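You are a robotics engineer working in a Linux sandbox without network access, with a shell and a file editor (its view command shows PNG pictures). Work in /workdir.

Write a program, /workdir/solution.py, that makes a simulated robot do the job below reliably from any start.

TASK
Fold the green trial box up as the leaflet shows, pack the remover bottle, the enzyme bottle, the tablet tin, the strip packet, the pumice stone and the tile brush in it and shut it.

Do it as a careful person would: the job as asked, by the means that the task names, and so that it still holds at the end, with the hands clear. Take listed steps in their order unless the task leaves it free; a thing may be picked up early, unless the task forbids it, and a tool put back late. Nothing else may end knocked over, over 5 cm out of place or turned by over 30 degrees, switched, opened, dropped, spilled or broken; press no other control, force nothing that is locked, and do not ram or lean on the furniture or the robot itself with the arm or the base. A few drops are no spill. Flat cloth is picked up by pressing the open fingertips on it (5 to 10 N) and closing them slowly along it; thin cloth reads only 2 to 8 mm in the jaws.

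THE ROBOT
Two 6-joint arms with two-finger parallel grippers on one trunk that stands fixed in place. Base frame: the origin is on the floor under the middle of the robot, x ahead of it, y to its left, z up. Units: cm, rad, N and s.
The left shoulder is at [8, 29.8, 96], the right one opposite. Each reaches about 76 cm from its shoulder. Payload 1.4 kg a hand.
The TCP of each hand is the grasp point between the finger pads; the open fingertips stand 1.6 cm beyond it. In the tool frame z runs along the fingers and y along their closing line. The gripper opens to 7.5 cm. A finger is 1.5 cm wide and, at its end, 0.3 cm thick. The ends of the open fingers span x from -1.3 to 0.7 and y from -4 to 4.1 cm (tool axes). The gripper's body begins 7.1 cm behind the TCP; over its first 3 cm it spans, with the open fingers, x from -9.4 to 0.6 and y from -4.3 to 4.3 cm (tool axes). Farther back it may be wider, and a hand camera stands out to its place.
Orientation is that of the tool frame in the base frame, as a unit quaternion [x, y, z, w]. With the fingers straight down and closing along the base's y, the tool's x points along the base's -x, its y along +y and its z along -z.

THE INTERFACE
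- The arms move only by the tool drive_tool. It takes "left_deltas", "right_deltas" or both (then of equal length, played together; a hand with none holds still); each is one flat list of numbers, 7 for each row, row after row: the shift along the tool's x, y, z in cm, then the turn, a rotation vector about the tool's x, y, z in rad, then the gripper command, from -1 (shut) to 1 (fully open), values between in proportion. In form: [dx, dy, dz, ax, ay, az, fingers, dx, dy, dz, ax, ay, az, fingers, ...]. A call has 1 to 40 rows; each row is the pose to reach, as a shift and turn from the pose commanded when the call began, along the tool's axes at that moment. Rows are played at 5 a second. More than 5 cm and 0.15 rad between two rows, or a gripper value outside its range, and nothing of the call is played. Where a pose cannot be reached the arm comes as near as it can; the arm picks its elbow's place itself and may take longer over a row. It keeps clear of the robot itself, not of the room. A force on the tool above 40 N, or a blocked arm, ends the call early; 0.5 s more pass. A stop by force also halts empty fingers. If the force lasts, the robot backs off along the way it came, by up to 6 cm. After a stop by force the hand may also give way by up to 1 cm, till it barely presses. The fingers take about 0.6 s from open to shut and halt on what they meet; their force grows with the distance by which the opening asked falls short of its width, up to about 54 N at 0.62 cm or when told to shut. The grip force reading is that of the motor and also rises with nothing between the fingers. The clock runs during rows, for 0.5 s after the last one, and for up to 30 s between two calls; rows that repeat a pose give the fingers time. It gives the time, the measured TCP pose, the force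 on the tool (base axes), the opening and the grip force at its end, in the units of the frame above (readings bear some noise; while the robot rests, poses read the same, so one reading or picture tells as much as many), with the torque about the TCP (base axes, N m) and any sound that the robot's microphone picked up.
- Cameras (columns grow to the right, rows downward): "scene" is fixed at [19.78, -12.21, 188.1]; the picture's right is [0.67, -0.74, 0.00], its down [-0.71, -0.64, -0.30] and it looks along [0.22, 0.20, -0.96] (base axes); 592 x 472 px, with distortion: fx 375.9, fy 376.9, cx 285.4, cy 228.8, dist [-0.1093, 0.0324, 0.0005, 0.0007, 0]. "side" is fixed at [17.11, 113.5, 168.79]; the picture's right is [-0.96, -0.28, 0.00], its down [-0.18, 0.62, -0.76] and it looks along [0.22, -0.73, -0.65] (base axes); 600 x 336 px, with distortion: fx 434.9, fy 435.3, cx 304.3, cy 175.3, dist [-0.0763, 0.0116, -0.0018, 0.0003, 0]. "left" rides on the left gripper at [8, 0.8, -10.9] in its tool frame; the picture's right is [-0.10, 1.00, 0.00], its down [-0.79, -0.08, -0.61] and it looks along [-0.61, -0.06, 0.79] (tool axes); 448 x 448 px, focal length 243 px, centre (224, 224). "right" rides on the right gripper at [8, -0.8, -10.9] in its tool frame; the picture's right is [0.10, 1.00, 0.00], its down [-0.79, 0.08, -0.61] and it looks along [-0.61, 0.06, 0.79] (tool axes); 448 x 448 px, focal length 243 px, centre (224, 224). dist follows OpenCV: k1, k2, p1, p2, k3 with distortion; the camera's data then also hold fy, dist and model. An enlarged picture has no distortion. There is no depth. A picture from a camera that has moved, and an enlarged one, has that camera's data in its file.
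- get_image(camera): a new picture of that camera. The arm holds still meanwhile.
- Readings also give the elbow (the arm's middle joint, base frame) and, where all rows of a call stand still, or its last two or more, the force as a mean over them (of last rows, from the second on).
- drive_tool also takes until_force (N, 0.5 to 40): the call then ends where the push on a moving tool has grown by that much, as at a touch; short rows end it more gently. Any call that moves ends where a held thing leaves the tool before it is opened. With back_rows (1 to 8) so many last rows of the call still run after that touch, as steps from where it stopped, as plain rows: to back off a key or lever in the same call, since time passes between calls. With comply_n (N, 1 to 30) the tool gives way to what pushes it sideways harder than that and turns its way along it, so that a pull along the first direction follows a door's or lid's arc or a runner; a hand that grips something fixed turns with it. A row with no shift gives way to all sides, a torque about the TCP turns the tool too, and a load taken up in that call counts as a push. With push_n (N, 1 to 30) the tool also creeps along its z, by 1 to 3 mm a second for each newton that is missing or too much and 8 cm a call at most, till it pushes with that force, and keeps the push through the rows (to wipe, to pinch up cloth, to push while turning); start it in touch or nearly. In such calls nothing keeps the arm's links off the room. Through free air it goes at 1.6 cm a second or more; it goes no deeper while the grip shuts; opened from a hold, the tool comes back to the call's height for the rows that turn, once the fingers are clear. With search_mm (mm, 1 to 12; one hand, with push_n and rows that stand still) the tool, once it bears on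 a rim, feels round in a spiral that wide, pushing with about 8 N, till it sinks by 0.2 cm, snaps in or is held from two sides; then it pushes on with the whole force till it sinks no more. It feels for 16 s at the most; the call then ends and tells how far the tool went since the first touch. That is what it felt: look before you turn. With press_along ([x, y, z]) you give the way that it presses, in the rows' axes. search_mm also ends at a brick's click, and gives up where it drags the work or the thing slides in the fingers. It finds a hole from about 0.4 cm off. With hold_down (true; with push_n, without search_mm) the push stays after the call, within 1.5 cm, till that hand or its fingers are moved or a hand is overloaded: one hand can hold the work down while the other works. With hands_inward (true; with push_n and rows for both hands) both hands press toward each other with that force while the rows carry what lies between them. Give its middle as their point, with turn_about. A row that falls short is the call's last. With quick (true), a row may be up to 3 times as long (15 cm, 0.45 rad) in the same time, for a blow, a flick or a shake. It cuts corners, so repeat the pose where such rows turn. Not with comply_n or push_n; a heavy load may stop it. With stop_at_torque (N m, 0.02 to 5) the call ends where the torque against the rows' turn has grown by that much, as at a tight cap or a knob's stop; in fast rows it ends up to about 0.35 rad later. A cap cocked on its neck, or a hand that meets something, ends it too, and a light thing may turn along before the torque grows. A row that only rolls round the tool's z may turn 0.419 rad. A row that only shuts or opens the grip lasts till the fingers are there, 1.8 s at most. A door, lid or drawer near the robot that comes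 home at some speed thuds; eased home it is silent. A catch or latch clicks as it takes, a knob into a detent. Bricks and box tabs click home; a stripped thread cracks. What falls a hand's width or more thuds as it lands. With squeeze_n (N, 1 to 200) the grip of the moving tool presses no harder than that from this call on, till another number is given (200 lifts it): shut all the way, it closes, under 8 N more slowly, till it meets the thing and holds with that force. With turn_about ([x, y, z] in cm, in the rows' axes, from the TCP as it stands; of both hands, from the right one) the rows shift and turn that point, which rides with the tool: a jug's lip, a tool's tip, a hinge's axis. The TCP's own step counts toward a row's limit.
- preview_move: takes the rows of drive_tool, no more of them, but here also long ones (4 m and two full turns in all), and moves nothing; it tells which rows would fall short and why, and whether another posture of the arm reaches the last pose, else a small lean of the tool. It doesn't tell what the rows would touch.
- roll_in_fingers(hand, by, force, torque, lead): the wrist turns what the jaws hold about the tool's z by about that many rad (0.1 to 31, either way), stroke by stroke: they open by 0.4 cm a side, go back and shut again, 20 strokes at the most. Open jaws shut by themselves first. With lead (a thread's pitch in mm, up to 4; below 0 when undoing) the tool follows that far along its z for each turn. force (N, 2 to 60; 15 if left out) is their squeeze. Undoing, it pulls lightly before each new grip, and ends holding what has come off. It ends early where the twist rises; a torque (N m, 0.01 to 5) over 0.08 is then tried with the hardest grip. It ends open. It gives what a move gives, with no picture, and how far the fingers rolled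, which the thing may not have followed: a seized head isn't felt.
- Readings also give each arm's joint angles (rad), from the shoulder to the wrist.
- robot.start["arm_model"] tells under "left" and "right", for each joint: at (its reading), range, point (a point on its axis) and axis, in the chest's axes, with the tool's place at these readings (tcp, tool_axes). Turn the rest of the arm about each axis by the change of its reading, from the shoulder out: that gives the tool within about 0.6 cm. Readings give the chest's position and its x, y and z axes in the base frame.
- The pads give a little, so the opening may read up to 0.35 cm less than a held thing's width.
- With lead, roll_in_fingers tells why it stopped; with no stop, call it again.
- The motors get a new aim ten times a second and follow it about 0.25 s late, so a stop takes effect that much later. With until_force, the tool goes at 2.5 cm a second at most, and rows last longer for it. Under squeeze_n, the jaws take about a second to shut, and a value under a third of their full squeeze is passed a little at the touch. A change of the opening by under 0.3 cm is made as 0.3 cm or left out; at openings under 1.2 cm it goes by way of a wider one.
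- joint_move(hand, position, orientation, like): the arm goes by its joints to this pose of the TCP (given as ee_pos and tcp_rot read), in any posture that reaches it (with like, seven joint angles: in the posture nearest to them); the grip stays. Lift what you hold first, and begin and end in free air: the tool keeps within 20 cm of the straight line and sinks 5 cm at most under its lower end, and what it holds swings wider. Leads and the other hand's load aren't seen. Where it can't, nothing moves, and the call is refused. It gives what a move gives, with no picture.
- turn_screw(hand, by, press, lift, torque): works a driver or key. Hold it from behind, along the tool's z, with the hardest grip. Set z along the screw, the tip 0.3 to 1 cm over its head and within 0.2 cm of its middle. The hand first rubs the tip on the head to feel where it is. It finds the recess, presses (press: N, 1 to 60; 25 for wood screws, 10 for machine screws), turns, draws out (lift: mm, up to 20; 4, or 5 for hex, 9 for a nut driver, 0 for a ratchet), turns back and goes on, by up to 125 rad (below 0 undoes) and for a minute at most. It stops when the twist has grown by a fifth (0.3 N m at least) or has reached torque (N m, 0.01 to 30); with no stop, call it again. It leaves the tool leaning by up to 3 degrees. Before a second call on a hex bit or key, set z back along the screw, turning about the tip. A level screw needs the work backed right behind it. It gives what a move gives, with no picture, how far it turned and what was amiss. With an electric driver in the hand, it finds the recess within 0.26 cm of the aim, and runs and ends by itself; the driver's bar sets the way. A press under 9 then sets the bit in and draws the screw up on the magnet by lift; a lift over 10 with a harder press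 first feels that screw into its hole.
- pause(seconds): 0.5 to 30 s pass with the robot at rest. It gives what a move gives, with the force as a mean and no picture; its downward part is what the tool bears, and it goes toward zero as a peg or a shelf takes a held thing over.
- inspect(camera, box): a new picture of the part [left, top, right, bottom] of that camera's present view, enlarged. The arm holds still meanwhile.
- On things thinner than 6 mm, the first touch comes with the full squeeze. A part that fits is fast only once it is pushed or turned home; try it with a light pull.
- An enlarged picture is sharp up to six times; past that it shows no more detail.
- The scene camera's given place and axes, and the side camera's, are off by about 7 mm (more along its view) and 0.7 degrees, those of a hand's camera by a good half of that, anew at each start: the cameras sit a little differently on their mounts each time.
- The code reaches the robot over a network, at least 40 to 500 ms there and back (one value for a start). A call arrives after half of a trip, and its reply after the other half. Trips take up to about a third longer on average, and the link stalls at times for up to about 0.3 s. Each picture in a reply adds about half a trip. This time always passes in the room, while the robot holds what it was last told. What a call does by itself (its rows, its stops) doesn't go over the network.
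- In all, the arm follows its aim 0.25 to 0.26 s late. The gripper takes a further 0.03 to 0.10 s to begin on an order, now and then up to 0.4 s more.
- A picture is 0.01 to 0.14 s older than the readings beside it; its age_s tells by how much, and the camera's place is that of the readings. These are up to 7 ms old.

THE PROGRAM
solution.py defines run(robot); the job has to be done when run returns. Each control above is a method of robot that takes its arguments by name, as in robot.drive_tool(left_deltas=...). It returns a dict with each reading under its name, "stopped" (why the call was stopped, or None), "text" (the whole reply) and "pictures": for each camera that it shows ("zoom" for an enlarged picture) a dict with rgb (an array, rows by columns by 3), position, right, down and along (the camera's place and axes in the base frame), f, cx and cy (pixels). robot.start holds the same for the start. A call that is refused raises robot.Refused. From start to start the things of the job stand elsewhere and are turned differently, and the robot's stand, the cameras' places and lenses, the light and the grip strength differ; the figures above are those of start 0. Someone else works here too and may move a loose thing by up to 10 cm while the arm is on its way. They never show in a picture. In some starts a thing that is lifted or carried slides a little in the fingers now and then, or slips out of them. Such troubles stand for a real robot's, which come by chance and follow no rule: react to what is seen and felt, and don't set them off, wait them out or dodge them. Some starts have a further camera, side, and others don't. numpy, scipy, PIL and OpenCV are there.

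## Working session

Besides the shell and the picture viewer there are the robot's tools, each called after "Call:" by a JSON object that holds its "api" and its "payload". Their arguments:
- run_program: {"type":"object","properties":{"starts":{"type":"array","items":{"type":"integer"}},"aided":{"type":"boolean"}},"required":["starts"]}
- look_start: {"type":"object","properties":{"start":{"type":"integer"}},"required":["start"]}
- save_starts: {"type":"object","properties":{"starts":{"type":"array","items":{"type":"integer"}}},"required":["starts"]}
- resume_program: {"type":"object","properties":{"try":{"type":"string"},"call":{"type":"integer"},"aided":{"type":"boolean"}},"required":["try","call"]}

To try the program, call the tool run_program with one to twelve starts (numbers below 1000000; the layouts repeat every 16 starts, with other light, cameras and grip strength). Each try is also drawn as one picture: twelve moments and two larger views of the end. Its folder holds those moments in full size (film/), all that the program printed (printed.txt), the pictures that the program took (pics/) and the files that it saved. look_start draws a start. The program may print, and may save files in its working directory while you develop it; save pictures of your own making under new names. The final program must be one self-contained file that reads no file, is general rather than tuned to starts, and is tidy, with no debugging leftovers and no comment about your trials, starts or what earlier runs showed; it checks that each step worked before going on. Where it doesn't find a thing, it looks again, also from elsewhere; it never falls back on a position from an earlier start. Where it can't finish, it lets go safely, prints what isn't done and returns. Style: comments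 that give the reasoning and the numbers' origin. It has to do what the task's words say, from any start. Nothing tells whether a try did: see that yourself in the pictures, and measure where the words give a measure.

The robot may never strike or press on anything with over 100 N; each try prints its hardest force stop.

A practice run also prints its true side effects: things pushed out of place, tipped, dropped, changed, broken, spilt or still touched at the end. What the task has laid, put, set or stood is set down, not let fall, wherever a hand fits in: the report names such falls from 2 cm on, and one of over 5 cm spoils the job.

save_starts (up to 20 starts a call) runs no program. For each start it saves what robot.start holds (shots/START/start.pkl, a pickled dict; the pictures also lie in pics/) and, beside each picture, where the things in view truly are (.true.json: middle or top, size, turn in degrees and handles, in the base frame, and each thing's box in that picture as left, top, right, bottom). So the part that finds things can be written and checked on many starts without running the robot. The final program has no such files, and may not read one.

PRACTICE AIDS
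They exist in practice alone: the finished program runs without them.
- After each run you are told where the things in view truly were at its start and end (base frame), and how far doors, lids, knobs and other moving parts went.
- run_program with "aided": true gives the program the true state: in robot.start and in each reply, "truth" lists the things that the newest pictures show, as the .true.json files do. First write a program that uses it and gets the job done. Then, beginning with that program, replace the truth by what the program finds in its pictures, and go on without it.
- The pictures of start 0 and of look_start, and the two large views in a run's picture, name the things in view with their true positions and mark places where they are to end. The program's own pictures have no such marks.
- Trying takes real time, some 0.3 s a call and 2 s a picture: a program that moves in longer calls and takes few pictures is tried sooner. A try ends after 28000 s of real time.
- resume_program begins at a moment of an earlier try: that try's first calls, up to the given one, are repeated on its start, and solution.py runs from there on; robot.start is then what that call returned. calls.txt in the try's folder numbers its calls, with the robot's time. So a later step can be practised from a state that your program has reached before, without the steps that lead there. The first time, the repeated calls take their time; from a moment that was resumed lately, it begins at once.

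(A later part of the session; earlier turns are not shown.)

```bash
cd /workdir && cat lid.py job.py devh.py lg.sh
```

```text
from fold import *

WALL_GRIP = np.array([0, -8.8, 2.2])


def front_grips(hand, box):
    """Ways to take the box by its double front wall: (cost, finger, place)."""
    for u, slant, flip in product((0, -4, 4), (0, 15, 30, -15), (1, -1)):
        finger = Finger(hand, box, ramp(-V, 0, slant, flip), 0.0, (0, 0, TIP))
        finger.spot = WALL_GRIP + u * U
        yield abs(u) / 8 + abs(slant) / 40, finger, finger.spot


def moved(finger, box, force=(0, 0, 0), rows=1):
    """The waypoint that puts the box there, for a finger that grips its front wall."""
    turned, shift = panel_poses(box.angles)["base"]
    return Finger(finger.hand, box, turned @ finger.R, 0.0, finger.point).to(turned @ finger.spot + shift - CARD / 2 * UP, force, rows)


def take_wall(rig, finger, place):
    rig.park(finger.hand.other)
    approach(rig, finger.to(place + 7 * UP, width=4.5))
    rig.move(finger.to(place, width=4.5), finger.to(place, rows=5), rest=4, squeeze_n=35)
    log("  wall", finger.hand.name, finger.where() - place, finger.hand.width)
    rig.holder, finger.spot = finger, place
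    if not 0.6 < finger.hand.width < 1.3:
        raise Trouble("the fingers missed the front wall")
    follow_grip(rig)


def follow_grip(rig):
    """The box goes where the hand that grips its wall goes."""
    finger = rig.holder
    p, R = finger.hand.now()
    along, (turned, shift) = R @ finger.R.T @ U, panel_poses(rig.box.angles)["base"]
    yaw = np.arctan2(along[1], along[0])
    rig.box.place(*(p + R @ finger.point - turn(UP, yaw) @ (turned @ finger.spot + shift))[:2], yaw)


def leave_wall(rig):
    finger, rig.holder = rig.holder, None
    rig.move(finger.to(finger.spot, rows=3), finger.to(finger.spot, width=3.5, rows=3), finger.to(finger.spot + 7 * UP, width=3.5), squeeze_n=200)


def shift_box(rig, target, later=()):
    """The right hand puts the box there by its front wall and keeps it so; its grip is to serve for the later places too."""
    def options():
        for cost, finger, place in front_grips(rig.right, rig.box):
            yield cost, (finger, place), [finger.to(place + 7 * UP), *(moved(finger, b, -10 * UP) for b in (rig.box, target, *later))]
    if not rig.holder:
        take_wall(rig, *chosen(Site(rig.obstacles.values()).choose(options()), "take the front wall"))
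    if apart(rig.box, target) > 2 or rig.box.angles.get("base", 0) != target.angles.get("base", 0):
        rig.park(rig.left)
        rig.move(moved(rig.holder, rig.box, UP, 3), moved(rig.holder, target, UP), moved(rig.holder, target, -10 * UP, 4), speed=6)
        rig.box.angles["base"] = target.angles.get("base", 0)
        follow_grip(rig)


def tip_tray(rig):
    """Tip the tray up about the back crease while the lid stays on the table."""
    box = rig.box

    def tipped(finger, place, angle):
        hinge = np.array([place[0], 9.15, 0.1])
        return finger.to(hinge, -min(angle, 60) / 10 * UP, 1, turn(U, -rad(angle)) @ finger.R, point=finger.point + finger.R.T @ (hinge - place))

    def options():
        for hand, top in product(rig.hands.values(), (85, 78, 70, 60)):
            for cost, finger, place in front_grips(hand, box):
                yield cost + (85 - top) / 6, (finger, place, top), [finger.to(place + 7 * UP), *(tipped(finger, place, a) for a in (0, top / 2, top))]
    let_go(rig)
    finger, place, top = chosen(Site(rig.obstacles.values()).choose(options()), "tip the tray")
    log("tip", finger.hand.name, place, top)
    take_wall(rig, finger, place)
    rig.move(*(tipped(finger, place, a) for a in np.linspace(0, top, 26)), rest=15)
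    peek("tipped", "back")
    rig.move(*(tipped(finger, place, a) for a in np.linspace(top, 0, 20)), finger.to(place))
    follow_grip(rig)
    box.angles["back"] = 0.33 * top
    leave_wall(rig)


def pinching(hand, box, name, point, R, angles, width, rows):
    """The waypoint of a fingertip at a point of the flat blank, once it is folded to these angles."""
    turned, shift = panel_poses(angles)[name]
    return Finger(hand, box, turned @ R, width, (0, 0, TIP)).to(turned @ point + shift, rows=rows)


def pinch(rig, hand, open_, shut):
    rig.move(open_, shut, rest=3)
    log("  pinched", hand.width, hand.felt)
    if hand.width < 0.08:
        raise Trouble("the fingers missed the card")


def fold_wing(rig, s):
    box, hand, name = rig.box, rig.left, SIDES[s] + " wing"

    def options():
        for splay, lift in product((0, 15), (0, 15)):
            along = -V * np.cos(rad(splay)) - s * U * np.sin(rad(splay))

            def to(wing, width=0.0, draw=0.0, rows=1, R=frame(along, np.cross(along, -s * U)), lift=lift):
                angles = {**box.angles, name: wing, "back": box.angles["back"] + lift * np.clip((wing - 85) / 60, 0, 1)}
                return pinching(hand, box, name, [13.0 * s, 27.9, 0] - draw * R[:, 2], R, angles, width, rows)
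            yield splay / 30 + lift / 40, to, [to(start, 4.5, 5), to(start), to(75), to(148), to(85, 2, 5)]
    observe(rig, "back")
    start = box.angles.get(name, 0)
    to = chosen(Site(rig.obstacles.values(), other=rig.right.body_now()).choose(options()), f"fold the {name}")
    rig.go(to(start, 4.5, 5))
    pinch(rig, hand, to(start, 4.5), to(start, rows=4))
    rig.move(*(to(a) for a in np.linspace(start, 148, 16)), rest=15)
    peek("held", name)
    rig.move(*(to(a) for a in np.linspace(140, 85, 7)), to(85, 2.2, rows=3), to(85, 2.2, 6))
    box.angles[name] = 84


def fold_flap(rig):
    box, hand = rig.box, rig.left

    def options():
        for u, slant, flip, low in product((0, -4, 4), (0, 20, 40), (1, -1), (45, 32)):
            def to(flap, back, width=0.0, draw=0.0, rows=1, u=u, R=frame(-V * np.cos(rad(slant)) + U * np.sin(rad(slant)), UP * flip)):
                return pinching(hand, box, "flap", [u, 33.6, 0] - draw * R[:, 2], R, {**box.angles, "flap": flap, "back": back}, width, rows)
            yield slant / 80 + (50 - low) / 30 + abs(u) / 10, (to, low), \
                [to(start, rest, 4.5, 6), to(start, rest), to(60, (rest + low) / 2), to(125, low), to(72, rest, 3, 6)]
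    observe(rig, "back")
    start, rest = box.angles.get("flap", 0), box.angles["back"]
    to, low = chosen(Site(rig.obstacles.values(), other=rig.right.body_now()).choose(options()), "fold the flap")
    rig.go(to(start, rest, 4.5, 6))
    pinch(rig, hand, to(start, rest, 4.5), to(start, rest, rows=4))
    rig.move(*(to(*angles) for angles in np.linspace((start, rest), (125, low), 20)), rest=15)
    peek("held", "flap")
    rig.move(*(to(*angles) for angles in np.linspace((118, low), (72, rest), 7)), to(72, rest, 3, rows=3), to(72, rest, 3, 6))
    box.angles["flap"] = 69


def outside(name, v, off=0.0, **angles):
    """A point on the outer face of the back wall, lid or flap."""
    turned, shift = panel_poses({"back": 90, **angles})[name]
    return turned @ [0, v, -CARD / 2 - off] + shift


def miss(waypoint, box):
    p, R = waypoint.hand.now()
    return box.R.T @ (p + R @ waypoint.point - waypoint.place)


def shut_lid(rig):
    box, left, right = rig.box, rig.left, rig.right
    now = box.angles["back"], box.angles.get("lid", 0)
    course = [(45, 5, 29, 0.5), (60, 15, 28, 1), (72, 28, 26, 1.5), (81, 42, 24, 2), (87, 52, 23, 2.5), (90, 58, 22.5, 3)]
    course = [c for c in course[:-1] if c[0] + c[1] > sum(now) + 8] + course[-1:]
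    course.insert(0, (*now, course[0][2] + 0.5, 0))
    stop, rest = np.array([0, 9.6, 4.3]), np.array([0, -8.0, 6.1])

    def pushers():
        for lean, slant, flip in product((60, 50), (0, 15, 30), (1, -1)):
            finger = Finger(left, box, ramp(V, lean, slant, flip), 0.0, (-0.1, 0, TIP))

            def to(back, lid, v, force, off=0.0, draw=0.0, finger=finger):
                normal = panel_poses({"back": back, "lid": lid})["lid"][0] @ UP
                return finger.to(outside("lid", v + draw, 0.3 + off, back=back, lid=lid), force * normal, 4)
            yield slant / 30 + (60 - lean) / 20, (finger, to), [to(*course[0], 2.5, 6), to(*course[0], 2.5), *(to(*c) for c in course), finger.to(stop, -6 * V)]

    def jaws():
        for slant, flip in product((0, 15, 30), (1, -1)):
            def to(lid, flap, force=(0, 0, 0), shift=(0, 0, 0), lean=None, width=None, rows=3, slant=slant, flip=flip):
                upper, lower = outside("lid", 31.74 - 2.7, lid=lid), outside("flap", 31.74 + 2.8, lid=lid, flap=flap)
                _, dv, dz = upper - lower
                width = width or np.hypot(dv, dz)
                R = ramp(-V, np.degrees(np.arctan2(dz, dv)) if lean is None else lean, slant, flip)
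                return Finger(right, box, R, width, (-0.1, pad_side(R, V) * width / 2, TIP)).to(upper + shift, force, rows)
            yield slant / 30, to, [to(50, 70, lean=20, width=7.5), to(64, 70), to(66, 112, 5 * V), to(80, 110, 5 * V), to(90, 90, -8 * UP, lean=10, width=7.5)]
    site = Site(rig.obstacles.values())
    (back, push), vee = chosen(site.choose(pushers()), "lift the lid"), chosen(site.choose(jaws()), "tuck the flap in")
    front = Finger(right, box, frame((0, np.sin(rad(48)), -np.cos(rad(48))), U), 6.0, (-0.1, 0, TIP))
    rig.park(left)
    approach(rig, front.to(rest + 4 * UP))
    rig.move(front.to(rest + 0.5 * UP), front.to(rest, -10 * UP, 5))
    rig.holder, front.spot = front, rest
    rig.go(push(*course[0], 2.5, 6))
    rig.move(push(*course[0], 2.5), *(push(*c) for c in course))
    log("  down", left.felt, back.where() - outside("lid", 22.5, 0.3, lid=58))
    rig.move(front.to(rest, rows=3), front.to(rest - 6 * V + 1.5 * UP))
    box.angles.update(back=90, lid=58)
    rig.holder, back.spot = back, back.where()
    peek("shut", "back", "lid", "flap")
    rig.go(vee(46, 70, lean=20, width=7.5))
    rig.move(vee(63, 70, -1.5 * UP, lean=20, width=7.5, rows=8))
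    rig.move(back.to(back.where() + (0, 2, 1)), back.to((0, 11.5, 8)), back.to(stop + 1.5 * V), back.to(stop, -2 * V, 4))
    log("  backed", back.where() - stop, miss(vee(63, 70, lean=20, width=7.5), box))
    peek("shut", "back", "lid", "flap")
    rig.move(vee(64, 60, -1.5 * UP), *(vee(64, f, (f - 60) / 52 * 3 * V - 1.5 * UP) for f in (80, 96, 112)), back.to(stop, -2 * V, 3), back.to(stop, -4 * V, 9))
    trim = np.zeros(3)
    for _ in range(3):
        error = miss(vee(64, 112, shift=(back.where() - stop) * V), box) * (V + UP)
        log("  folded", error, back.where() - stop, right.felt, left.felt)
        peek("shut", "back", "lid", "flap")
        if np.abs(error).max() < 0.35:
            break
        trim -= error
        rig.move(vee(64, 112, 3 * V - 1.5 * UP, trim))
    rig.move(vee(79, 112, 3 * V - 2.5 * UP, trim, rows=8))
    log("  entered", miss(vee(79, 112), box), right.felt)
    peek("shut", "back", "lid", "flap")
    rig.move(vee(80, 75, -3 * UP, rows=5), vee(80, 90, -3 * UP, lean=12, width=7.5, rows=8), back.to(stop, -2 * V, 5))
    log("  free", miss(vee(80, 90, lean=12, width=7.5), box), right.felt)
    rig.move(vee(90, 90, -5 * UP, lean=12, width=7.5, rows=10), rest=10)
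    log("  pressed", miss(vee(90, 90, lean=12, width=7.5), box), right.felt)
    peek("shut", "back", "lid", "flap")
    rig.holder = None
    rig.move(vee(90, 90, lean=12, width=7.5), vee(90, 90, shift=6 * UP, lean=12, width=7.5, rows=8), back.to(stop, rows=2), back.to(stop + 3 * V + 2 * UP))
    box.angles.update(back=90, lid=90, flap=90)
    rig.park(left)
from pack import *

WORK_PLACE, WING_PLACE, FLAP_PLACE, PACKING_PLACE = (39.3, 0, 3), (39.1, -4.4, 30, {"base": 20}), (39.1, 1.6, 5), (40.1, -1.4, 10)


def persist(rig, what, act, done, *folds, tries=3):
    """Do a step and look at what has come of it, until it is done."""
    for _ in range(tries):
        if done():
            return
        log("STEP", what)
        try:
            act()
            observe(rig, *folds)
        except (Trouble, rig.robot.Refused) as trouble:
            print(f"Trouble while trying to {what}: {trouble}")
            log("TROUBLE", trouble)
            rig.back_off()
            rig.box.angles["base"] = 0
            observe(rig, *folds)
    if not done():
        raise Trouble(f"couldn't {what}")


def crease(rig, name, least, act, *folds):
    persist(rig, f"fold the {name}", act, lambda: rig.box.angles.get(name, 0) > least, name, *folds, tries=5)


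def bring_to(rig, place):
    persist(rig, "move the blank", lambda: carry_box(rig, place), lambda: apart(rig.box, place) < 2.2)


def prepare(rig):
    get_bearings(rig)
    for hand in rig.hands.values():
        survey(rig, hand)
    find_items(rig, KINDS)


def order_of_sides(rig, work):
    """Which side to raise where the blank lies, and where to take the blank for the other: each side can be reached only in some places."""
    box, cleared, options = rig.box, copy(rig), []
    cleared.obstacles = {"leaflet": rig.obstacles["leaflet"]}
    leaflet = Cloud(rig.obstacles["leaflet"])
    for first in SIDES:
        raised_one = Box(*box.p[:2], box.yaw, {SIDES[first]: 90, ear_name(first, 1): -30, ear_name(first, -1): -30})
        score = plan_side(cleared, box, first).score
        for dx, dy, yaw in product((0, 0.7, 1.5, 3, 5), (0, -6), (0, 4, 9, 18)) if score > NO_CHOICE.score else ():
            place = Box(work.p[0] + first * dx, work.p[1] + dy, work.yaw + rad(yaw), raised_one.angles)
            carrying = plan_carry(cleared, raised_one, place).score
            if carrying > NO_CHOICE.score and leaflet.gap(place.cloud(), 0) > 0.4:
                options.append((score + carrying + plan_side(cleared, place, -first).score - apart(place, work) / 3, first, place))
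    if not options:
        raise Trouble("neither side can be reached")
    log("order", len(options))
    return max(options, key=lambda option: option[0])[1:]


def fold_sides(rig):
    box, work = rig.box, rig.station(*WORK_PLACE)
    first, place = order_of_sides(rig, work)
    log("first", first, "second at", place.p[:2], round(np.degrees(place.yaw)), "work", work.p[:2])
    zone = Cloud(work_zone(box, [box, place, work]))
    for kind in KINDS:
        persist(rig, f"put the {kind.name} aside", lambda: put_aside(rig, kind, zone), lambda: kind.name in rig.items and zone.gap(rig.obstacles[kind.name], 0) > 1.5)
    for s, after in ((first, place), (-first, work)):
        ears = ear_name(s, 1), ear_name(s, -1)
        crease(rig, SIDES[s], 80, lambda: fold_side(rig, s), *ears)
        box.angles.update(dict.fromkeys(ears, min(box.angles[ear] for ear in ears)))
        bring_to(rig, after)


def fold_ears(rig):
    for e, s in product((1, -1), SIDES):
        crease(rig, ear_name(s, e), 70, lambda: fold_ear(rig, s, e))


def fold_front(rig):
    for s, name in SIDES.items():
        rig.box.angles[name] = min(rig.box.angles[name], 85)
        persist(rig, f"right the {name} side", lambda: nudge_side(rig, s), lambda: rig.box.angles[name] > 85)
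    crease(rig, "front", 38, lambda: raise_front(rig))


def latch_front(rig):
    rig.clicks = 0
    persist(rig, "roll the inner wall over", lambda: roll_over(rig), lambda: rig.clicks > 0 and rig.box.angles["front"] > 80, "front")
    rig.box.angles.update({name: 90 for name in ("front", *SIDES.values())})


def fold_back(rig):
    crease(rig, "back", 17, lambda: tip_tray(rig))


def fold_lid_edges(rig):
    wings, flap, packing = (rig.station(*place) for place in (WING_PLACE, FLAP_PLACE, PACKING_PLACE))
    for s in SIDES:
        crease(rig, SIDES[s] + " wing", 70, lambda: (shift_box(rig, wings, [flap, packing]), fold_wing(rig, s)))
    crease(rig, "flap", 55, lambda: (shift_box(rig, flap, [packing]), fold_flap(rig)))
    persist(rig, "move the box", lambda: (shift_box(rig, packing), leave_wall(rig)), lambda: not rig.holder and apart(rig.box, packing) < 3, "back")


def pack(rig):
    for _ in range(3):
        for kind in KINDS:
            persist(rig, f"pack the {kind.name}", lambda: transfer(rig, kind, lambda: packing_place(rig.box, kind)), lambda: packed(rig, kind, 1.5), tries=4)
        view = vantage(rig, free_hands(rig), rig.box.p, -UP, 35)
        for kind in KINDS:
            confirm(rig, view, kind)
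        if all(packed(rig, kind, 1.5) for kind in KINDS):
            return
    raise Trouble("the things don't stay in their places")


def shut(rig):
    persist(rig, "shut the lid", lambda: shut_lid(rig), lambda: rig.box.angles["back"] > 80 and rig.box.angles.get("lid", 0) > 84, "back", "lid")
    rig.park(rig.right)


STAGES = [("find the blank and the things", prepare), ("fold the sides up", fold_sides), ("fold the ears in", fold_ears), ("fold the front up", fold_front),
          ("roll the inner wall over", latch_front), ("fold the back up", fold_back), ("fold the wings and the flap in", fold_lid_edges),
          ("pack the things", pack), ("shut the lid", shut)]


def run(robot):
    rig = Rig(robot)
    for number, (_, stage) in enumerate(STAGES):
        try:
            stage(rig)
        except (Trouble, robot.Refused) as trouble:
            rig.back_off()
            print(f"Stopped: {trouble}. Not done: " + ", ".join(name for name, _ in STAGES[number:]) + ".")
            return
    print("The box is folded, packed and shut.")
"""development harness: logging, truth, checkpoints"""
import numpy as np, pickle, sys, cv2, time, traceback, os
import core
np.set_printoptions(precision=2,suppress=True,linewidth=260)
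FILE=open('log.txt','w')
def say(*a): print(*a,file=FILE,flush=True)
core.LOG[0]=say
import job
from job import *
SH={'left side':'near','right side':'far','left back ear':'near back ear','right back ear':'far back ear','left front ear':'near front ear','right front ear':'far front ear',
    'front wall':'front','wall top':'top','inner wall':'inner','back wall':'back','lid':'lid','lid flap':'flap','left lid wing':'near wing','right lid wing':'far wing'}
def short(n): return n.replace('near ','n').replace('far ','f').replace('back ear','BE').replace('front ear','FE')
TIMES={}
class Proxy:
    def __init__(s,robot,n=0,truth=None):
        s.r=robot; s.n=n; s.start=robot.start; s.Refused=robot.Refused; s.truth=truth or {}; s.moved=n; s.t=0; s.note(robot.start)
    def note(s,r):
        for t in r.get('truth',[]) or []:
            n=t['name'].replace('green trial box ',''); s.truth[SH.get(n,n)]=dict(t,seen=s.n)
    def __getattr__(s,name):
        def f(**k):
            s.n+=1; t=time.time(); r=getattr(s.r,name)(**k); s.last=r
            if name in('get_image','inspect'): s.note(r)
            else: s.moved=s.n
            c=TIMES.setdefault(name,[0,0,0]); c[0]+=1; c[1]+=time.time()-t; now=r.get('t',s.t); c[2]+=now-s.t; s.t=now
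            x=[f'{a}:{b}' for a,b in r.items() if not any(w in a for w in('left_','right_','chest','joints allow','pictures','text','truth','taken','times','stop','out of reach')) and a!='t' and b is not None]
            if x: say('   #',s.n,x)
            return r
        return f
    def fresh(s): return {n:t for n,t in s.truth.items() if t['seen']>s.moved}
look0=Rig.look
def look(rig,camera,box=None):
    v=look0(rig,camera,box)
    if isinstance(rig.robot,Proxy):
        p=dict(next(iter(rig.robot.last['pictures'].values()))); p['rgb']=cv2.imencode('.png',p['rgb'])[1]
        v.meta=dict(pic=p,camera=camera,p=v.p,R=v.R,wood=rig.wood.get(camera,WOOD),solids=[np.array(list(product(*zip(*PLATE))))]+[s for h in rig.hands.values() for s in h.solids(h.name!=camera)])
    return v
Rig.look=look
def unpack(m):
    v=View(dict(m['pic'],rgb=cv2.imdecode(m['pic']['rgb'],1)),m['wood']); v.p,v.R,v.camera=m['p'],m['R'],m['camera']; v.hide(m['solids']); return v
def mine(rig,t):
    """a true place in the program's frame"""
    a,b=rig.first; return Frame(*a.at(*b.local(np.array(t['centre'])))[:2],rad(t['yaw'])+a.yaw-b.yaw)
def angles(T): return ' '.join(f"{short(k)}={t['now']:.0f}" for k,t in sorted(T.items()) if 'now' in t and (abs(t['now'])>1.5 or k in('far','near','front')))
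def hooks(rig,assist=False,pics=('shut',)):
    P=rig.robot; os.makedirs('obs',exist_ok=True)
    def peek(tag,*a):
        T=P.fresh()
        if tag=='observed':
            views,free=a; b=rig.box; t=T.get('green trial box')
            if not hasattr(rig,'first') and P.truth: t0=P.truth['green trial box']; rig.first=Frame(*b.p[:2],b.yaw),Frame(*t0['centre'][:2],rad(t0['yaw']))
            true=t and mine(rig,t)
            pickle.dump(dict(views=[v.meta for v in views],free=free,box=(*b.p[:2],b.yaw),angles=b.angles,truth=T,true=true and (*true.p[:2],true.yaw)),open(f'obs/{P.n:03d}.pkl','wb'))
            err=true and np.r_[true.local(b.p)[:2],np.degrees(wrap(b.yaw-true.yaw))]
            bad=[n for n in free if n in T and abs(T[n]['now']-b.angles[n])>8]+(['pose'] if t and not b.angles.get('base') and apart(true,b)>0.8 else [])
            say(f'  [{P.n} t{P.t:.0f}]','VISBAD '+str(bad) if bad else 'est',b.p[:2],round(np.degrees(b.yaw),1),{short(n):round(b.angles[n]) for n in free},'err',err,'TRUE',angles(T))
            if assist:
                for n in bad:
                    if n=='pose': b.place(*true.p[:2],true.yaw)
                    else: b.angles[n]=T[n]['now']
        elif tag=='item':
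            view,kind,found=a; t=T.get(kind.name); true=t and mine(rig,t)
            pickle.dump(dict(views=[view.meta],kind=kind.name,found=(found.p,found.R),truth=T),open(f'obs/{P.n:03d}_item.pkl','wb'))
            if t: say(f'  [{P.n}] item err',true.local(found.p)[:2],round((np.degrees(found.yaw-true.yaw)+90)%180-90),'z',t['centre'][2],'tilt',t['tilt'],'in box',rig.box.local(true.p)[:2])
        elif P.truth:
            cam=rig.holder.hand.other.name if rig.holder else 'scene'; v=rig.look(cam)
            if tag in pics: keep(v,f'{tag}{P.n}_{cam}')
            say(f'  [{P.n}] {tag}:',angles(P.fresh()))
    core.LOG[1]=peek
def keep(view,name,box=None):
    im=view.rgb[:,:,::-1]; im=np.clip(im*(110/np.median(im)),0,255).astype(np.uint8)
    if box is not None:
        im[np.isnan(view.card)]//=2
        for x in rim(view,*box.seen_from(view),panel_poses(box.angles)).px: cv2.circle(im,tuple(np.round(x).astype(int)),1,(0,0,255),-1)
    if name: cv2.imwrite(name+'.png',im)
    return im
def save(rig):
    P=rig.robot; rig.robot=None; reply,rig.reply=getattr(rig,'reply',None),None; fixed=rig.fixed; rig.fixed={c:copy(v) for c,v in fixed.items()}
    for v in rig.fixed.values(): v.rgb=v.tint=v.card=None
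    pickle.dump((rig,P.n,P.truth),open(f'obs/st_{P.n}.pkl','wb')); rig.robot,rig.reply,rig.fixed=P,reply,fixed
def load(robot,run,n):
    rig,n,truth=pickle.load(open(f'/workdir/runs/{run}/obs/st_{n}.pkl','rb')); rig.robot=robot and Proxy(robot,n,truth); return rig
def play(rig,first=0,last=8,**k):
    """the job's stages with a checkpoint before each step"""
    hooks(rig,**k)
    def logger(*a):
        if a[0]=='STEP': save(rig); a=(*a,f'@{rig.robot.n}',f't{rig.robot.t:.0f}',time.strftime('%H:%M'))
        if not a[0].startswith('   travel') or a[-1]>0: say(*a)
    core.LOG[0]=logger
    for number in range(first,last+1):
        logger('STEP',f'== stage {number}')
        try: STAGES[number][1](rig)
        except (Trouble,rig.robot.Refused) as e:
            say('FAILED',number,e,[f"{f.name}:{f.lineno}" for f in traceback.extract_tb(sys.exc_info()[2])][1:]); rig.back_off(); return
    logger('STEP','== end'); say('DONE')
def guard(f):
    def run(robot):
        t=time.time(); say('began',time.strftime('%H:%M:%S'))
        try: f(robot)
        except Exception: say("EXC",[f"{f.name}:{f.lineno}" for f in traceback.extract_tb(sys.exc_info()[2])][1:],repr(sys.exc_info()[1]))
        say('took %.0f s, cpu %.0f'%(time.time()-t,time.process_time()),'calls,real,robot:',{k:np.round(v).tolist() for k,v in TIMES.items()})
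    return run
job.print=say
def explain(rig,ways,walls=(),others=()):
    for w in ways:
        q=w.joints()
        if q is None: print('  no ik'); continue
        H=w.hand; c,a,r,sl=b=H.body(q,w.width,w.force)
        print('  q',q,'plate %.1f %.1f'%(plate_gap(c,r),plate_gap(a,r)),'slack %.1f'%sl,'table %.1f'%((c[8:,2]-r[8:]).min()-TABLE),
          ' '.join('%s %.1f'%(k[:4],Cloud(o).gap(c,r)) for k,o in rig.obstacles.items() if Cloud(o).gap(c,r)<3),'walls %.1f'%Cloud(*walls).gap(c[8:],r[8:]),'other %.1f'%min([mutual_gap(b,o) for o in others]+[99]))
#!/bin/bash
# lg.sh RUN_START [from-pattern] [to-pattern] : compact log
sed -n "/${2:-== stage 1}/,/${3:-^took}/p" /workdir/runs/${1%_*}_start${1#*_}/log.txt | grep -v "^order\|^Trouble while" | sed 's/np.float64//g; s/np.float32//g; s/array//g; s/  */ /g; s/\[ /[/g; s/(the readings are from after the stop)//; s/; the commanded pose is now the measured one//' | cut -c1-${W:-170}
```

```bash
cd /workdir && for s in 9 12 4 11; do echo "=== $s"; W=220 ./lg.sh 067_$s "== stage 8"; done; for s in 14 2; do echo "=== $s"; W=200 ./lg.sh 067_$s "== stage 8"; done
```

```text
=== 9
STEP == stage 8 @600 t1602 16:34
STEP shut the lid @600 t1602 16:34
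PLAN lift the lid -0.3 1.4
PLAN tuck the flap in 0.0 2.4
 observe 0 ['scene', 'right'] 143 [0.98 0.97] [0.12 0.08] [] [-0.14 -0.09] -0.2
 [603 t1606] est [39.97 -0.09] 10.4 {} err [-0.02 -0.08 -0.16] TRUE far=90 fFE=-70 front=90 inner=97 near=90 nBE=86 nFE=90 top=82
 down [-5.41 13.4 11.57] [-0.42 0.62 1.49]
 [608] shut: back=91 flap=69 front=90 inner=97 lid=44 nFE=90 nwing=85 top=82
 backed [0.01 -0.27 0.18] [-0.49 1.69 1.54]
 [612] shut: back=91 fBE=102 flap=69 front=90 inner=97 lid=50 nBE=102 top=82
 folded [-0. 3.46 3.4 ] [-0.25 -0.28 0.16] [1.94 3.25 4.29] [0.61 0.29 -0.58]
 [614] shut: back=90 fBE=95 fwing=67 flap=108 lid=36 nBE=90 nwing=84 top=82
 folded [-0. 1.96 1.89] [-0.31 -0.26 0.14] [-0.92 5.14 8.78] [0.58 -0.03 -0.3 ]
 [616] shut: back=91 fBE=96 fwing=67 flap=108 lid=45 nBE=92 nwing=85 top=82
 folded [-0. 1.26 1.45] [-0.31 -0.26 0.14] [-2.22 7.66 12.5 ] [0.32 -0.12 -0.29]
 [618] shut: back=91 fBE=100 flap=108 inner=97 lid=47 nBE=114 nwing=86 top=82
 entered [-0.4 0.92 4.41] [-11.45 12.39 28.86]
 [621] shut: back=92 fBE=107 flap=117 inner=97 lid=53 nBE=130 nwing=86 top=82
 free [0.65 2.92 4.01] [-1.21 -0.49 12.29]
 pressed [0.82 3.41 6.02] [-1.11 -0.54 24.29]
 [624] shut: back=91 fBE=105 flap=63 front=90 inner=97 lid=53 nBE=102 top=82
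 observe 0 ['scene', 'right'] 175 [0. 0.06] [0.46 0.97] [77.09 40.58] [1.26 5.23] -24.2
 observe 1 ['scene', 'right', 'side'] 275 [0.53 0.7 0.97] [0.08 0.08] [53.1 15.72] [1.2 -4.44] -0.8
 [629 t1672] est [41.17 -4.53] 9.7 {'back': 90, 'lid': 45} err [0.12 -0.16 -0.93] TRUE fwing=67 flap=62 front=90 inner=97 lid=47 nFE=90 nwing=86 top=82
STEP shut the lid @629 t1672 16:36
PLAN lift the lid -1.3 0.9
PLAN tuck the flap in 0.0 3.5
STOP stopped in row 3 (right hand): the held thing left the tool [] [('left', ([0.9, -0.4, -0.8]), (46.7), (4.1)), ('right', ([0.9, 1.1, -1.2]), (46.7), (5.5))]
realign [-1.97 0.71 6.54 -1.54 10.66 7.3 ]
 observe 0 ['scene', 'right'] 108 [0.26 0.26] [0.17 0.13] [] [-0.49 9.8 ] -4.4
 observe 1 ['scene', 'right', 'side'] 190 [0.41 0.27 0.09] [0.13 0.11] [] [-0.73 9.76] -4.8
realign [-1.58 10.82 0.97 -1.57 -0.46 -1. ]
 observe 2 ['scene', 'right', 'side', 'left'] 349 [0.3 0.23 0.13 0.12] [0.1 0.14] [] [0.06 8.78] -10.3
 observe 3 ['scene', 'side'] 153 [0.46 0.14] [0.16 0.23] [] [-0.99 8.46] -0.1
 [642 t1704] VISBAD ['pose'] [40.18 3.93] 9.6 {} err [0.58 13.44 -1.02] TRUE flap=70 front=90 inner=97 nFE=90 top=82
TROUBLE the box can't be made out
 observe 0 ['scene'] 9 [0.] [0.5 0.99] [75.97 27.09] [0.33 0.44] -1.4
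 observe 1 ['scene', 'side'] 95 [0. 0.31] [0.17 0.37] [64.13 30.75] [-0.1 -1.08] 0.4
 observe 2 ['scene', 'side', 'left'] 225 [0.14 0.29 0.23] [0.09 0.27] [57.15 33.52] [0.39 -1.73] -2.8
 observe 3 ['scene', 'side'] 133 [0.16 0.33] [0.14 0.37] [40.79 24.54] [0.03 -1.66] 1.3
 [649 t1720] VISBAD ['pose'] [40.21 2.28] 10.9 {'back': 57, 'lid': 54} err [0.31 11.8 0.25] TRUE flap=70 front=90 inner=97 nFE=90 top=82
FAILED 8 the box can't be made out ['shut:116', 'persist:20', 'observe:102']
took 3321 s, cpu 156 calls,real,robot: {'drive_tool': [373.0, 2425.0, 1690.0], 'get_image': [169.0, 291.0, 0.0], 'inspect': [98.0, 193.0, 0.0], 'joint_move': [7.0, 8.0, 8.0], 'pause': [2.0, 31.0, 22.0]}
=== 12
STEP == stage 8 @453 t1161 16:21
STEP shut the lid @453 t1161 16:21
PLAN lift the lid -0.3 1.4
PLAN tuck the flap in 0.0 2.3
 observe 0 ['scene', 'right'] 120 [1. 0.95] [0.11 0.09] [] [0.19 -0.09] 0.3
 [457 t1173] est [40.22 -1.75] 10.4 {} err [0.05 0.01 -0.7 ] TRUE far=90 fFE=90 front=90 inner=100 near=90 nBE=85 nFE=90 top=80
 down [-6.9 15.96 13.53] [-0.56 0.91 1.92]
 [462] shut: back=91 flap=70 front=90 inner=99 lid=40 nFE=90 nwing=80 top=80
 backed [0.04 -0.34 0.18] [0.12 2.84 2.64]
 [466] shut: back=91 fBE=102 fwing=78 flap=70 lid=40 nBE=102 nwing=78 top=80
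 folded [0. 3.49 3.25] [-0.21 -0.35 0.36] [1.55 3.68 3.78] [1.36 -0.2 -1.09]
 [468] shut: back=90 fBE=91 fwing=78 flap=92 lid=36 nBE=91 nwing=78 top=80
 folded [0. 2.37 2.32] [-0.21 -0.35 0.36] [-2.15 7.27 13.27] [1.32 -0.09 -1.05]
 [470] shut: back=90 fBE=91 fwing=78 flap=93 lid=40 nBE=91 nwing=78 top=80
 folded [0. 1.15 2.7 ] [-0.21 -0.35 0.36] [-2.76 8.25 22.48] [0.61 -0.24 -1.2 ]
 [472] shut: back=91 fBE=93 fwing=77 flap=93 lid=40 nBE=93 nwing=77 top=80
STOP stopped in row 8 (right hand): the force on the tool passed its limit at 41 N  [] [('left', ([-0.5, 0.2, 0.4]), (20.4), (9.2)), ('right', ([-1.4, 0.9, 4.4]), (20.4), (14.0))]
TROUBLE stopped in row 8 (right hand): the force on the tool passed its limit at 41 N 
realign [4. -44. 13. 2. 37. 33.]
realign [-5. -9. -3. 0. -1. -5.]
 observe 0 ['scene'] 3 [1.] [0.23 0.94] [19.75 20.87] [-1.85 10.63] 2.7
 observe 1 ['scene', 'side'] 98 [0.82 0.88] [0.28 0.23] [112.52 93.05] [1.6 -2.87] 1.9
 [482 t1236] VISBAD ['lid', 'pose'] [41.82 -4.61] 12.3 {'back': 11, 'lid': 54} err [0.97 0.03 -0.77] TRUE flap=70 lid=17 nFE=90 nwing=76
STEP shut the lid @482 t1236 16:23
PLAN lift the lid -1.2 0.9
PLAN tuck the flap in 0.0 2.8
 observe 0 ['scene', 'right'] 154 [0.78 0.9 ] [0.13 0.1 ] [] [-0.8 -0.27] -0.4
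 [485 t1242] est [41.02 -4.89] 11.9 {} err [0.13 -0.06 -1.18] TRUE far=89 fBE=87 fFE=90 front=90 inner=99 near=89 nFE=90 top=80
 down [-7. 16.79 13.81] [-0.25 0.81 2.06]
 [490] shut: back=91 flap=70 front=90 inner=99 lid=40 nFE=90 nwing=76 top=80
 backed [-0.04 -0.32 0.25] [-0.06 2.78 2.51]
 [494] shut: back=91 fBE=100 fwing=76 flap=70 lid=40 nBE=99 nwing=76 top=80
 folded [0. 2.96 3.04] [-0.26 -0.22 0.11] [-1.98 -0.14 7.35] [0.41 -0.37 -0.57]
 [496] shut: back=90 fBE=90 fwing=76 flap=89 lid=36 nBE=90 nwing=76 top=80
 folded [0. 2.05 2.2 ] [-0.26 -0.22 0.11] [-0.12 4.46 13.38] [0.29 -0.09 -0.6 ]
 [498] shut: back=90 fBE=90 fwing=76 flap=89 lid=40 nBE=90 nwing=76 top=80
 folded [0. 1.65 2.26] [-0.26 -0.22 0.11] [-3.63 8.68 21.19] [0.58 -0.7 -0.47]
 [500] shut: back=90 fBE=92 fwing=76 flap=91 lid=40 nBE=92 nwing=75 top=80
STOP stopped in row 9 (right hand): the force on the tool passed its limit at 41 N  [] [('left', ([0. , -0.1, 0. ]), (19.8), (9.6)), ('right', ([-1.7, 0.2, 5.5]), (19.8), (13.0))]
TROUBLE stopped in row 9 (right hand): the force on the tool passed its limit at 41 N 
realign [1. -48. 16. -15. 32. 23.]
realign [-3. -13. -5. 6. 4. 2.]
 observe 0 ['scene'] 51 [0.92] [0.29 0.9 ] [123.71 81.33] [0.34 -1.65] 0.9
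 observe 1 ['scene', 'side'] 82 [0.76 0.82] [0.32 0.24] [79.85 75.43] [-0.88 -3.22] 1.6
 observe 2 ['scene', 'side', 'left'] 172 [0. 0.21 0.49] [0.12 0.25] [91.61 96.28] [-1.98 10.88] 2.1
 observe 3 ['scene', 'side'] 81 [0.33 0.08] [0.28 0.81] [33.84 2.93] [-1.13 11.21] 0.4
 [515 t1316] VISBAD ['pose'] [39.89 6.32] 12.3 {'back': 95, 'lid': 6} err [1.39 14.17 -1.81] TRUE flap=70 nFE=90 top=80
FAILED 8 the box can't be made out ['shut:116', 'persist:20', 'observe:102']
took 2644 s, cpu 122 calls,real,robot: {'drive_tool': [293.0, 1913.0, 1289.0], 'get_image': [136.0, 216.0, 0.0], 'inspect': [78.0, 152.0, 0.0], 'pause': [2.0, 37.0, 21.0], 'joint_move': [6.0, 7.0, 6.0]}
=== 4
STEP == stage 8 @465 t1191 16:20
STEP shut the lid @465 t1191 16:20
PLAN lift the lid -0.3 1.4
PLAN tuck the flap in 0.0 2.4
 observe 0 ['scene', 'right'] 189 [0.74 0.78] [0.11 0.09] [] [-0.37 -0.02] 0.2
 [469 t1200] est [39.88 -2.43] 10.4 {} err [-0.34 -0.08 -0.22] TRUE far=90 fBE=85 fFE=90 front=90 inner=99 near=89 nFE=90 top=80
 down [-6.69 17.24 13.48] [-0.56 1.01 1.69]
 [474] shut: back=91 fFE=90 front=90 inner=99 lid=40 nFE=90 nwing=84 top=80
 backed [-0.03 -0.24 0.13] [-0.18 2.88 3.03]
 [478] shut: back=91 fBE=101 fwing=77 flap=70 lid=40 nBE=100 nwing=84 top=80
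 folded [-0. 3.25 3.49] [-0.04 -0.36 0.21] [0.45 3.09 4.54] [0.48 0.14 -0.51]
 [480] shut: back=90 fBE=90 fwing=77 flap=92 lid=36 nBE=90 nwing=84 top=80
 folded [-0. 2.25 2.69] [-0.04 -0.36 0.21] [-2.17 7.13 16.05] [0.7 0. -0.2]
 [482] shut: back=90 fBE=92 fwing=76 flap=92 lid=40 nBE=90 nwing=84 top=80
 folded [-0. 1.66 2.92] [-0.04 -0.36 0.21] [-5.14 8.36 24.03] [0.91 0.17 -0.54]
 [484] shut: back=91 fBE=92 fwing=76 flap=96 lid=41 nBE=91 nwing=84 top=80
STOP stopped in row 6 (right hand): the force on the tool passed its limit at 41 N  [] [('left', ([1.4, -0.5, -0.1]), (21.2), (9.4)), ('right', ([-0.3, 2.1, 5.5]), (21.2), (15.3))]
TROUBLE stopped in row 6 (right hand): the force on the tool passed its limit at 41 N 
realign [-3. -41. 11. -19. 32. 28.]
realign [-1. -6. -8. 6. -1. -9.]
 observe 0 ['scene'] 87 [0.62] [0.18 0.41] [73.92 57.33] [0.32 -1.52] 3.1
 observe 1 ['scene', 'side'] 145 [0.56 0.26] [0.1 0.17] [33.58 36.13] [-2.08 9.64] 3.6
 observe 2 ['scene', 'side', 'left'] 260 [0.31 0.24 0.21] [0.16 0.21] [14.23 56.35] [-2.74 8.28] 14.1
 observe 3 ['scene', 'side'] 155 [0.5 0.15] [0.17 0.21] [52.46 13.96] [-3.46 13.86] 9.1
 [499 t1273] VISBAD ['lid', 'pose'] [36.42 11.43] 19.6 {'back': 82, 'lid': 41} err [-0.46 17.21 5.9 ] TRUE flap=70 lid=17 nFE=90 nwing=84
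FAILED 8 the box can't be made out ['shut:116', 'persist:20', 'observe:102']
took 2363 s, cpu 107 calls,real,robot: {'drive_tool': [285.0, 1727.0, 1244.0], 'get_image': [133.0, 195.0, 0.0], 'inspect': [72.0, 125.0, 0.0], 'joint_move': [7.0, 10.0, 8.0], 'pause': [2.0, 32.0, 21.0]}
=== 11
STEP == stage 8 @507 t1292 16:23
STEP shut the lid @507 t1292 16:23
PLAN lift the lid -0.3 1.4
PLAN tuck the flap in 0.0 2.4
 observe 0 ['scene', 'right'] 101 [0.95 1. ] [0.11 0.09] [] [-0.64 0.09] -1.3
 [511 t1300] est [40.05 -0.85] 10.1 {} err [-0.02 0.25 0.16] TRUE far=89 fBE=85 fFE=90 front=90 inner=96 near=89 nFE=90 top=84
 down [-2.29 0.5 2.99] [-0.44 -0.19 -0.25]
 [516] shut: back=90 fFE=90 flap=70 front=90 inner=96 lid=57 nwing=87 top=84
 backed [0.04 -0.35 0.27] [-0.33 0.14 -0.24]
 [520] shut: back=90 fBE=90 flap=70 front=90 inner=96 lid=64 nBE=90 top=84
 folded [-0. -0.11 -0.39] [-0.12 -0.26 0.11] [1.75 -2.52 1.48] [-0.02 1.89 0.11]
 [522] shut: back=86 fBE=89 flap=103 front=90 inner=96 lid=74 nBE=89 top=84
 folded [0. -0.05 0.06] [-0.12 -0.25 0.1 ] [-0.22 -2.65 0.15] [-0.67 2.05 0.1 ]
 [524] shut: back=86 fBE=89 flap=103 front=90 inner=96 lid=73 nBE=89 top=84
 entered [-0.12 -0.25 -0.24] [0.46 -2.85 2.51]
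 [526] shut: back=87 fBE=89 flap=104 front=90 inner=96 lid=86 nBE=89 top=84
 free [0.02 0.22 -0.39] [-1.75 0.44 -0.26]
 pressed [0.06 0.33 1.73] [0.39 2.51 18.42]
 [529] shut: back=87 fFE=90 flap=92 front=90 inner=95 lid=85 nFE=90 top=84
 observe 0 ['scene', 'right'] 59 [0. 0.86] [0.19 0.21] [52.3 1.83] [0.82 -3.74] 0.5
 [533 t1357] VISBAD ['lid'] [40.87 -4.59] 10.6 {'back': 91, 'lid': 58} err [0. 0.21 -0.38] TRUE fFE=90 flap=92 front=90 inner=95 lid=85 nFE=90 nwing=88 top=84
STEP shut the lid @533 t1357 16:25
PLAN lift the lid -0.9 1.0
PLAN tuck the flap in 0.0 3.0
 observe 0 ['scene', 'right'] 153 [0.2 0.49] [0.18 0.1 ] [] [-0.4 0.01] -0.4
 observe 1 ['scene', 'right', 'side'] 340 [0.25 0.47 0.7 ] [0.08 0.09] [] [0.02 -0.02] -0.4
 observe 2 ['scene', 'right', 'side', 'right'] 457 [0. 0.46 0.66 0.72] [0.07 0.08] [] [-0.03 0.05] -0.2
 observe 3 ['scene', 'side'] 210 [0.33 0.59] [0.1 0.17] [] [0.03 -0.58] -0.3
 [543 t1385] est [40.9 -5.17] 10.3 {} err [-0.08 -0.37 -0.68] TRUE flap=92 front=90 nFE=90 top=84
TROUBLE the box can't be made out
 observe 0 ['scene'] 3 [1.] [0.62 0.96] [34.99 5.53] [-0.87 0.17] -0.8
 observe 1 ['scene', 'side'] 165 [0. 0.74] [0.08 0.15] [85.34 71.31] [-0.01 0.09] 0.3
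 [545 t1385] est [40.89 -5.09] 10.6 {'back': 96, 'lid': 87} err [-0.07 -0.28 -0.35] TRUE flap=92 front=90 nFE=90 top=84
STEP == end @545 t1385 16:26
DONE
took 2546 s, cpu 102 calls,real,robot: {'drive_tool': [319.0, 1923.0, 1362.0], 'get_image': [140.0, 197.0, 0.0], 'inspect': [82.0, 134.0, 0.0], 'pause': [2.0, 33.0, 21.0], 'joint_move': [2.0, 2.0, 2.0]}
=== 14
STEP == stage 8 @422 t996 16:14
STEP shut the lid @422 t996 16:14
PLAN lift the lid -0.3 1.4
PLAN tuck the flap in 0.0 2.4
 # 423 ['head pan, tilt:[0.051, 1.121]']
 observe 0 ['scene', 'right'] 224 [0.98 1. ] [0.09 0.09] [] [-0.16 0.09] 0.1
 [425 t1000] est [40.86 -0.44] 10.8 {} err [-0.18 -0.19 0.4 ] TRUE far=90 fFE=90 front=90 inner=98 near=89 nBE=82 nFE=90 top=82
 # 426 ['head pan, tilt:[0.051, 1.121]']
 # 427 ['head pan, tilt:[0.051, 1.121]']
 # 428 ['head pan, tilt:[0.051, 1.121]']
 down [-2.16 1.16 2.89] [-0.46 -0.07 -0.18]
 # 429 ['head pan, tilt:[0.051, 1.121]']
 [430] shut: back=90 fwing=87 flap=69 front=90 inner=97 lid=58 nwing=87 top=82
 # 431 ['head pan, tilt:[0.051, 1.121]']
 # 432 ['head pan, tilt:[0.051, 1.121]']
 # 433 ['head pan, tilt:[0.051, 1.121]']
 backed [0.06 -0.04 -0.06] [-0.38 0.24 -0.12]
 [434] shut: back=90 fBE=90 flap=69 front=90 inner=97 lid=62 nBE=90 top=82
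 # 435 ['head pan, tilt:[0.051, 1.121]']
 folded [-0. -0.06 -0.5 ] [-0.1 -0.17 0.05] [2.77 -2.01 1.16] [0.65 2.83 -1.62]
 [436] shut: back=90 fBE=90 flap=104 front=90 inner=97 lid=67 nBE=90 top=82
 # 437 ['head pan, tilt:[0.051, 1.121]']
 folded [-0. 0. -0.1] [-0.1 -0.17 0.05] [0.12 -2.54 -0.18] [0.57 2.88 -1.41]
 [438] shut: back=90 fBE=90 flap=105 front=90 inner=97 lid=65 nBE=90 top=82
 # 439 ['head pan, tilt:[0.051, 1.121]']
 entered [-0.41 -0.2 -0.39] [0.34 -2.12 1.72]
 [440] shut: back=90 fBE=90 flap=104 front=90 inner=97 lid=80 nBE=90 top=82
 # 441 ['head pan, tilt:[0.051, 1.121]']
 free [-0.16 0.18 -0.55] [-1.09 0.64 0.77]
 # 442 ['head pan, tilt:[0.051, 1.121]']
 pressed [-0.27 -0.09 -0.81] [0.03 1.59 3.72]
 [443] shut: back=90 fBE=90 flap=88 front=90 inner=97 nBE=90 nFE=90 top=82
 # 444 ['head pan, tilt:[0.051, 1.121]']
 # 445 ['head pan, tilt:[0.051, 1.121]']
 observe 0 ['scene', 'right'] 183 [1. 1.] [0.07 0.07] [96.58 39.72] [0.1 0.06] -0.1
 [447 t1054] est [40.97 -0.39] 10.7 {'back': 93, 'lid': 93} err [-0.03 0.04 0.28] TRUE fFE=90 flap=88 front=90 inner=97 lid=92 nFE=90 nwing=88 top=82
 # 448 ['head pan, tilt:[0.051, 1.121]']
STEP == end @448 t1060 16:17
DONE
took 2124 s, cpu 96 calls,real,robot: {'drive_tool': [258.0, 1619.0, 1039.0], 'get_image': [125.0, 157.0, 0.0], 'inspect': [63.0, 102.0, 0.0], 'pause': [2.0, 35.0, 21.0]}
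=== 2
STEP == stage 8 @415 t1158 16:19
STEP shut the lid @415 t1158 16:19
PLAN lift the lid -0.3 1.4
PLAN tuck the flap in 0.0 2.4
 observe 0 ['scene', 'right'] 139 [1. 0.99] [0.12 0.09] [] [0.14 0.01] 0.7
 [418 t1163] est [41.38 -0.54] 10.7 {} err [-0.04 -0.06 -0.02] TRUE far=90 fFE=90 front=90 inner=94 near=89 nBE=84 nFE=90 top=85
 down [-1.92 0.48 2.84] [-0.37 -0.26 -0. ]
 [423] shut: back=90 fwing=88 flap=70 front=90 inner=94 lid=58 nwing=87 top=85
 backed [0.21 -0.09 0.18] [-0.33 0.02 -0.38]
 [427] shut: back=90 fBE=90 flap=70 front=90 inner=94 lid=64 nBE=90 top=85
 folded [-0. -0.1 -0.12] [-0.04 -0.16 0.08] [2.27 -1.74 1.43] [-0.16 2.82 0.35]
 [429] shut: back=90 fBE=90 flap=104 front=90 inner=94 lid=66 nBE=90 top=85
 entered [-0.12 -0.28 -0.57] [0.74 -2.43 2.97]
 [431] shut: back=90 fBE=90 flap=104 front=90 inner=94 lid=82 nBE=90 top=85
 free [-0.01 0.27 -0.22] [-1.75 0.24 0.94]
 pressed [-0.12 -0.07 -0.63] [0.29 1.58 4.43]
 [434] shut: back=90 fBE=90 flap=88 front=90 inner=94 nBE=90 nFE=90 top=85
 observe 0 ['scene', 'right'] 119 [1. 0.98] [0.18 0.08] [82.79 26.08] [-0.01 -0.26] 0.0
 [438 t1224] est [41.37 -0.81] 10.8 {'back': 92, 'lid': 93} err [-0.1 0.19 0. ] TRUE fFE=90 flap=88 front=90 inner=94 lid=92 nFE=90 nwing=88 top=85
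STEP == end @439 t1231 16:21
DONE
took 2328 s, cpu 103 calls,real,robot: {'drive_tool': [251.0, 1653.0, 1207.0], 'get_image': [122.0, 223.0, 0.0], 'inspect': [62.0, 138.0, 0.0], 'pause': [2.0, 34.0, 22.0], 'joint_move': [2.0, 3.0, 2.0
```

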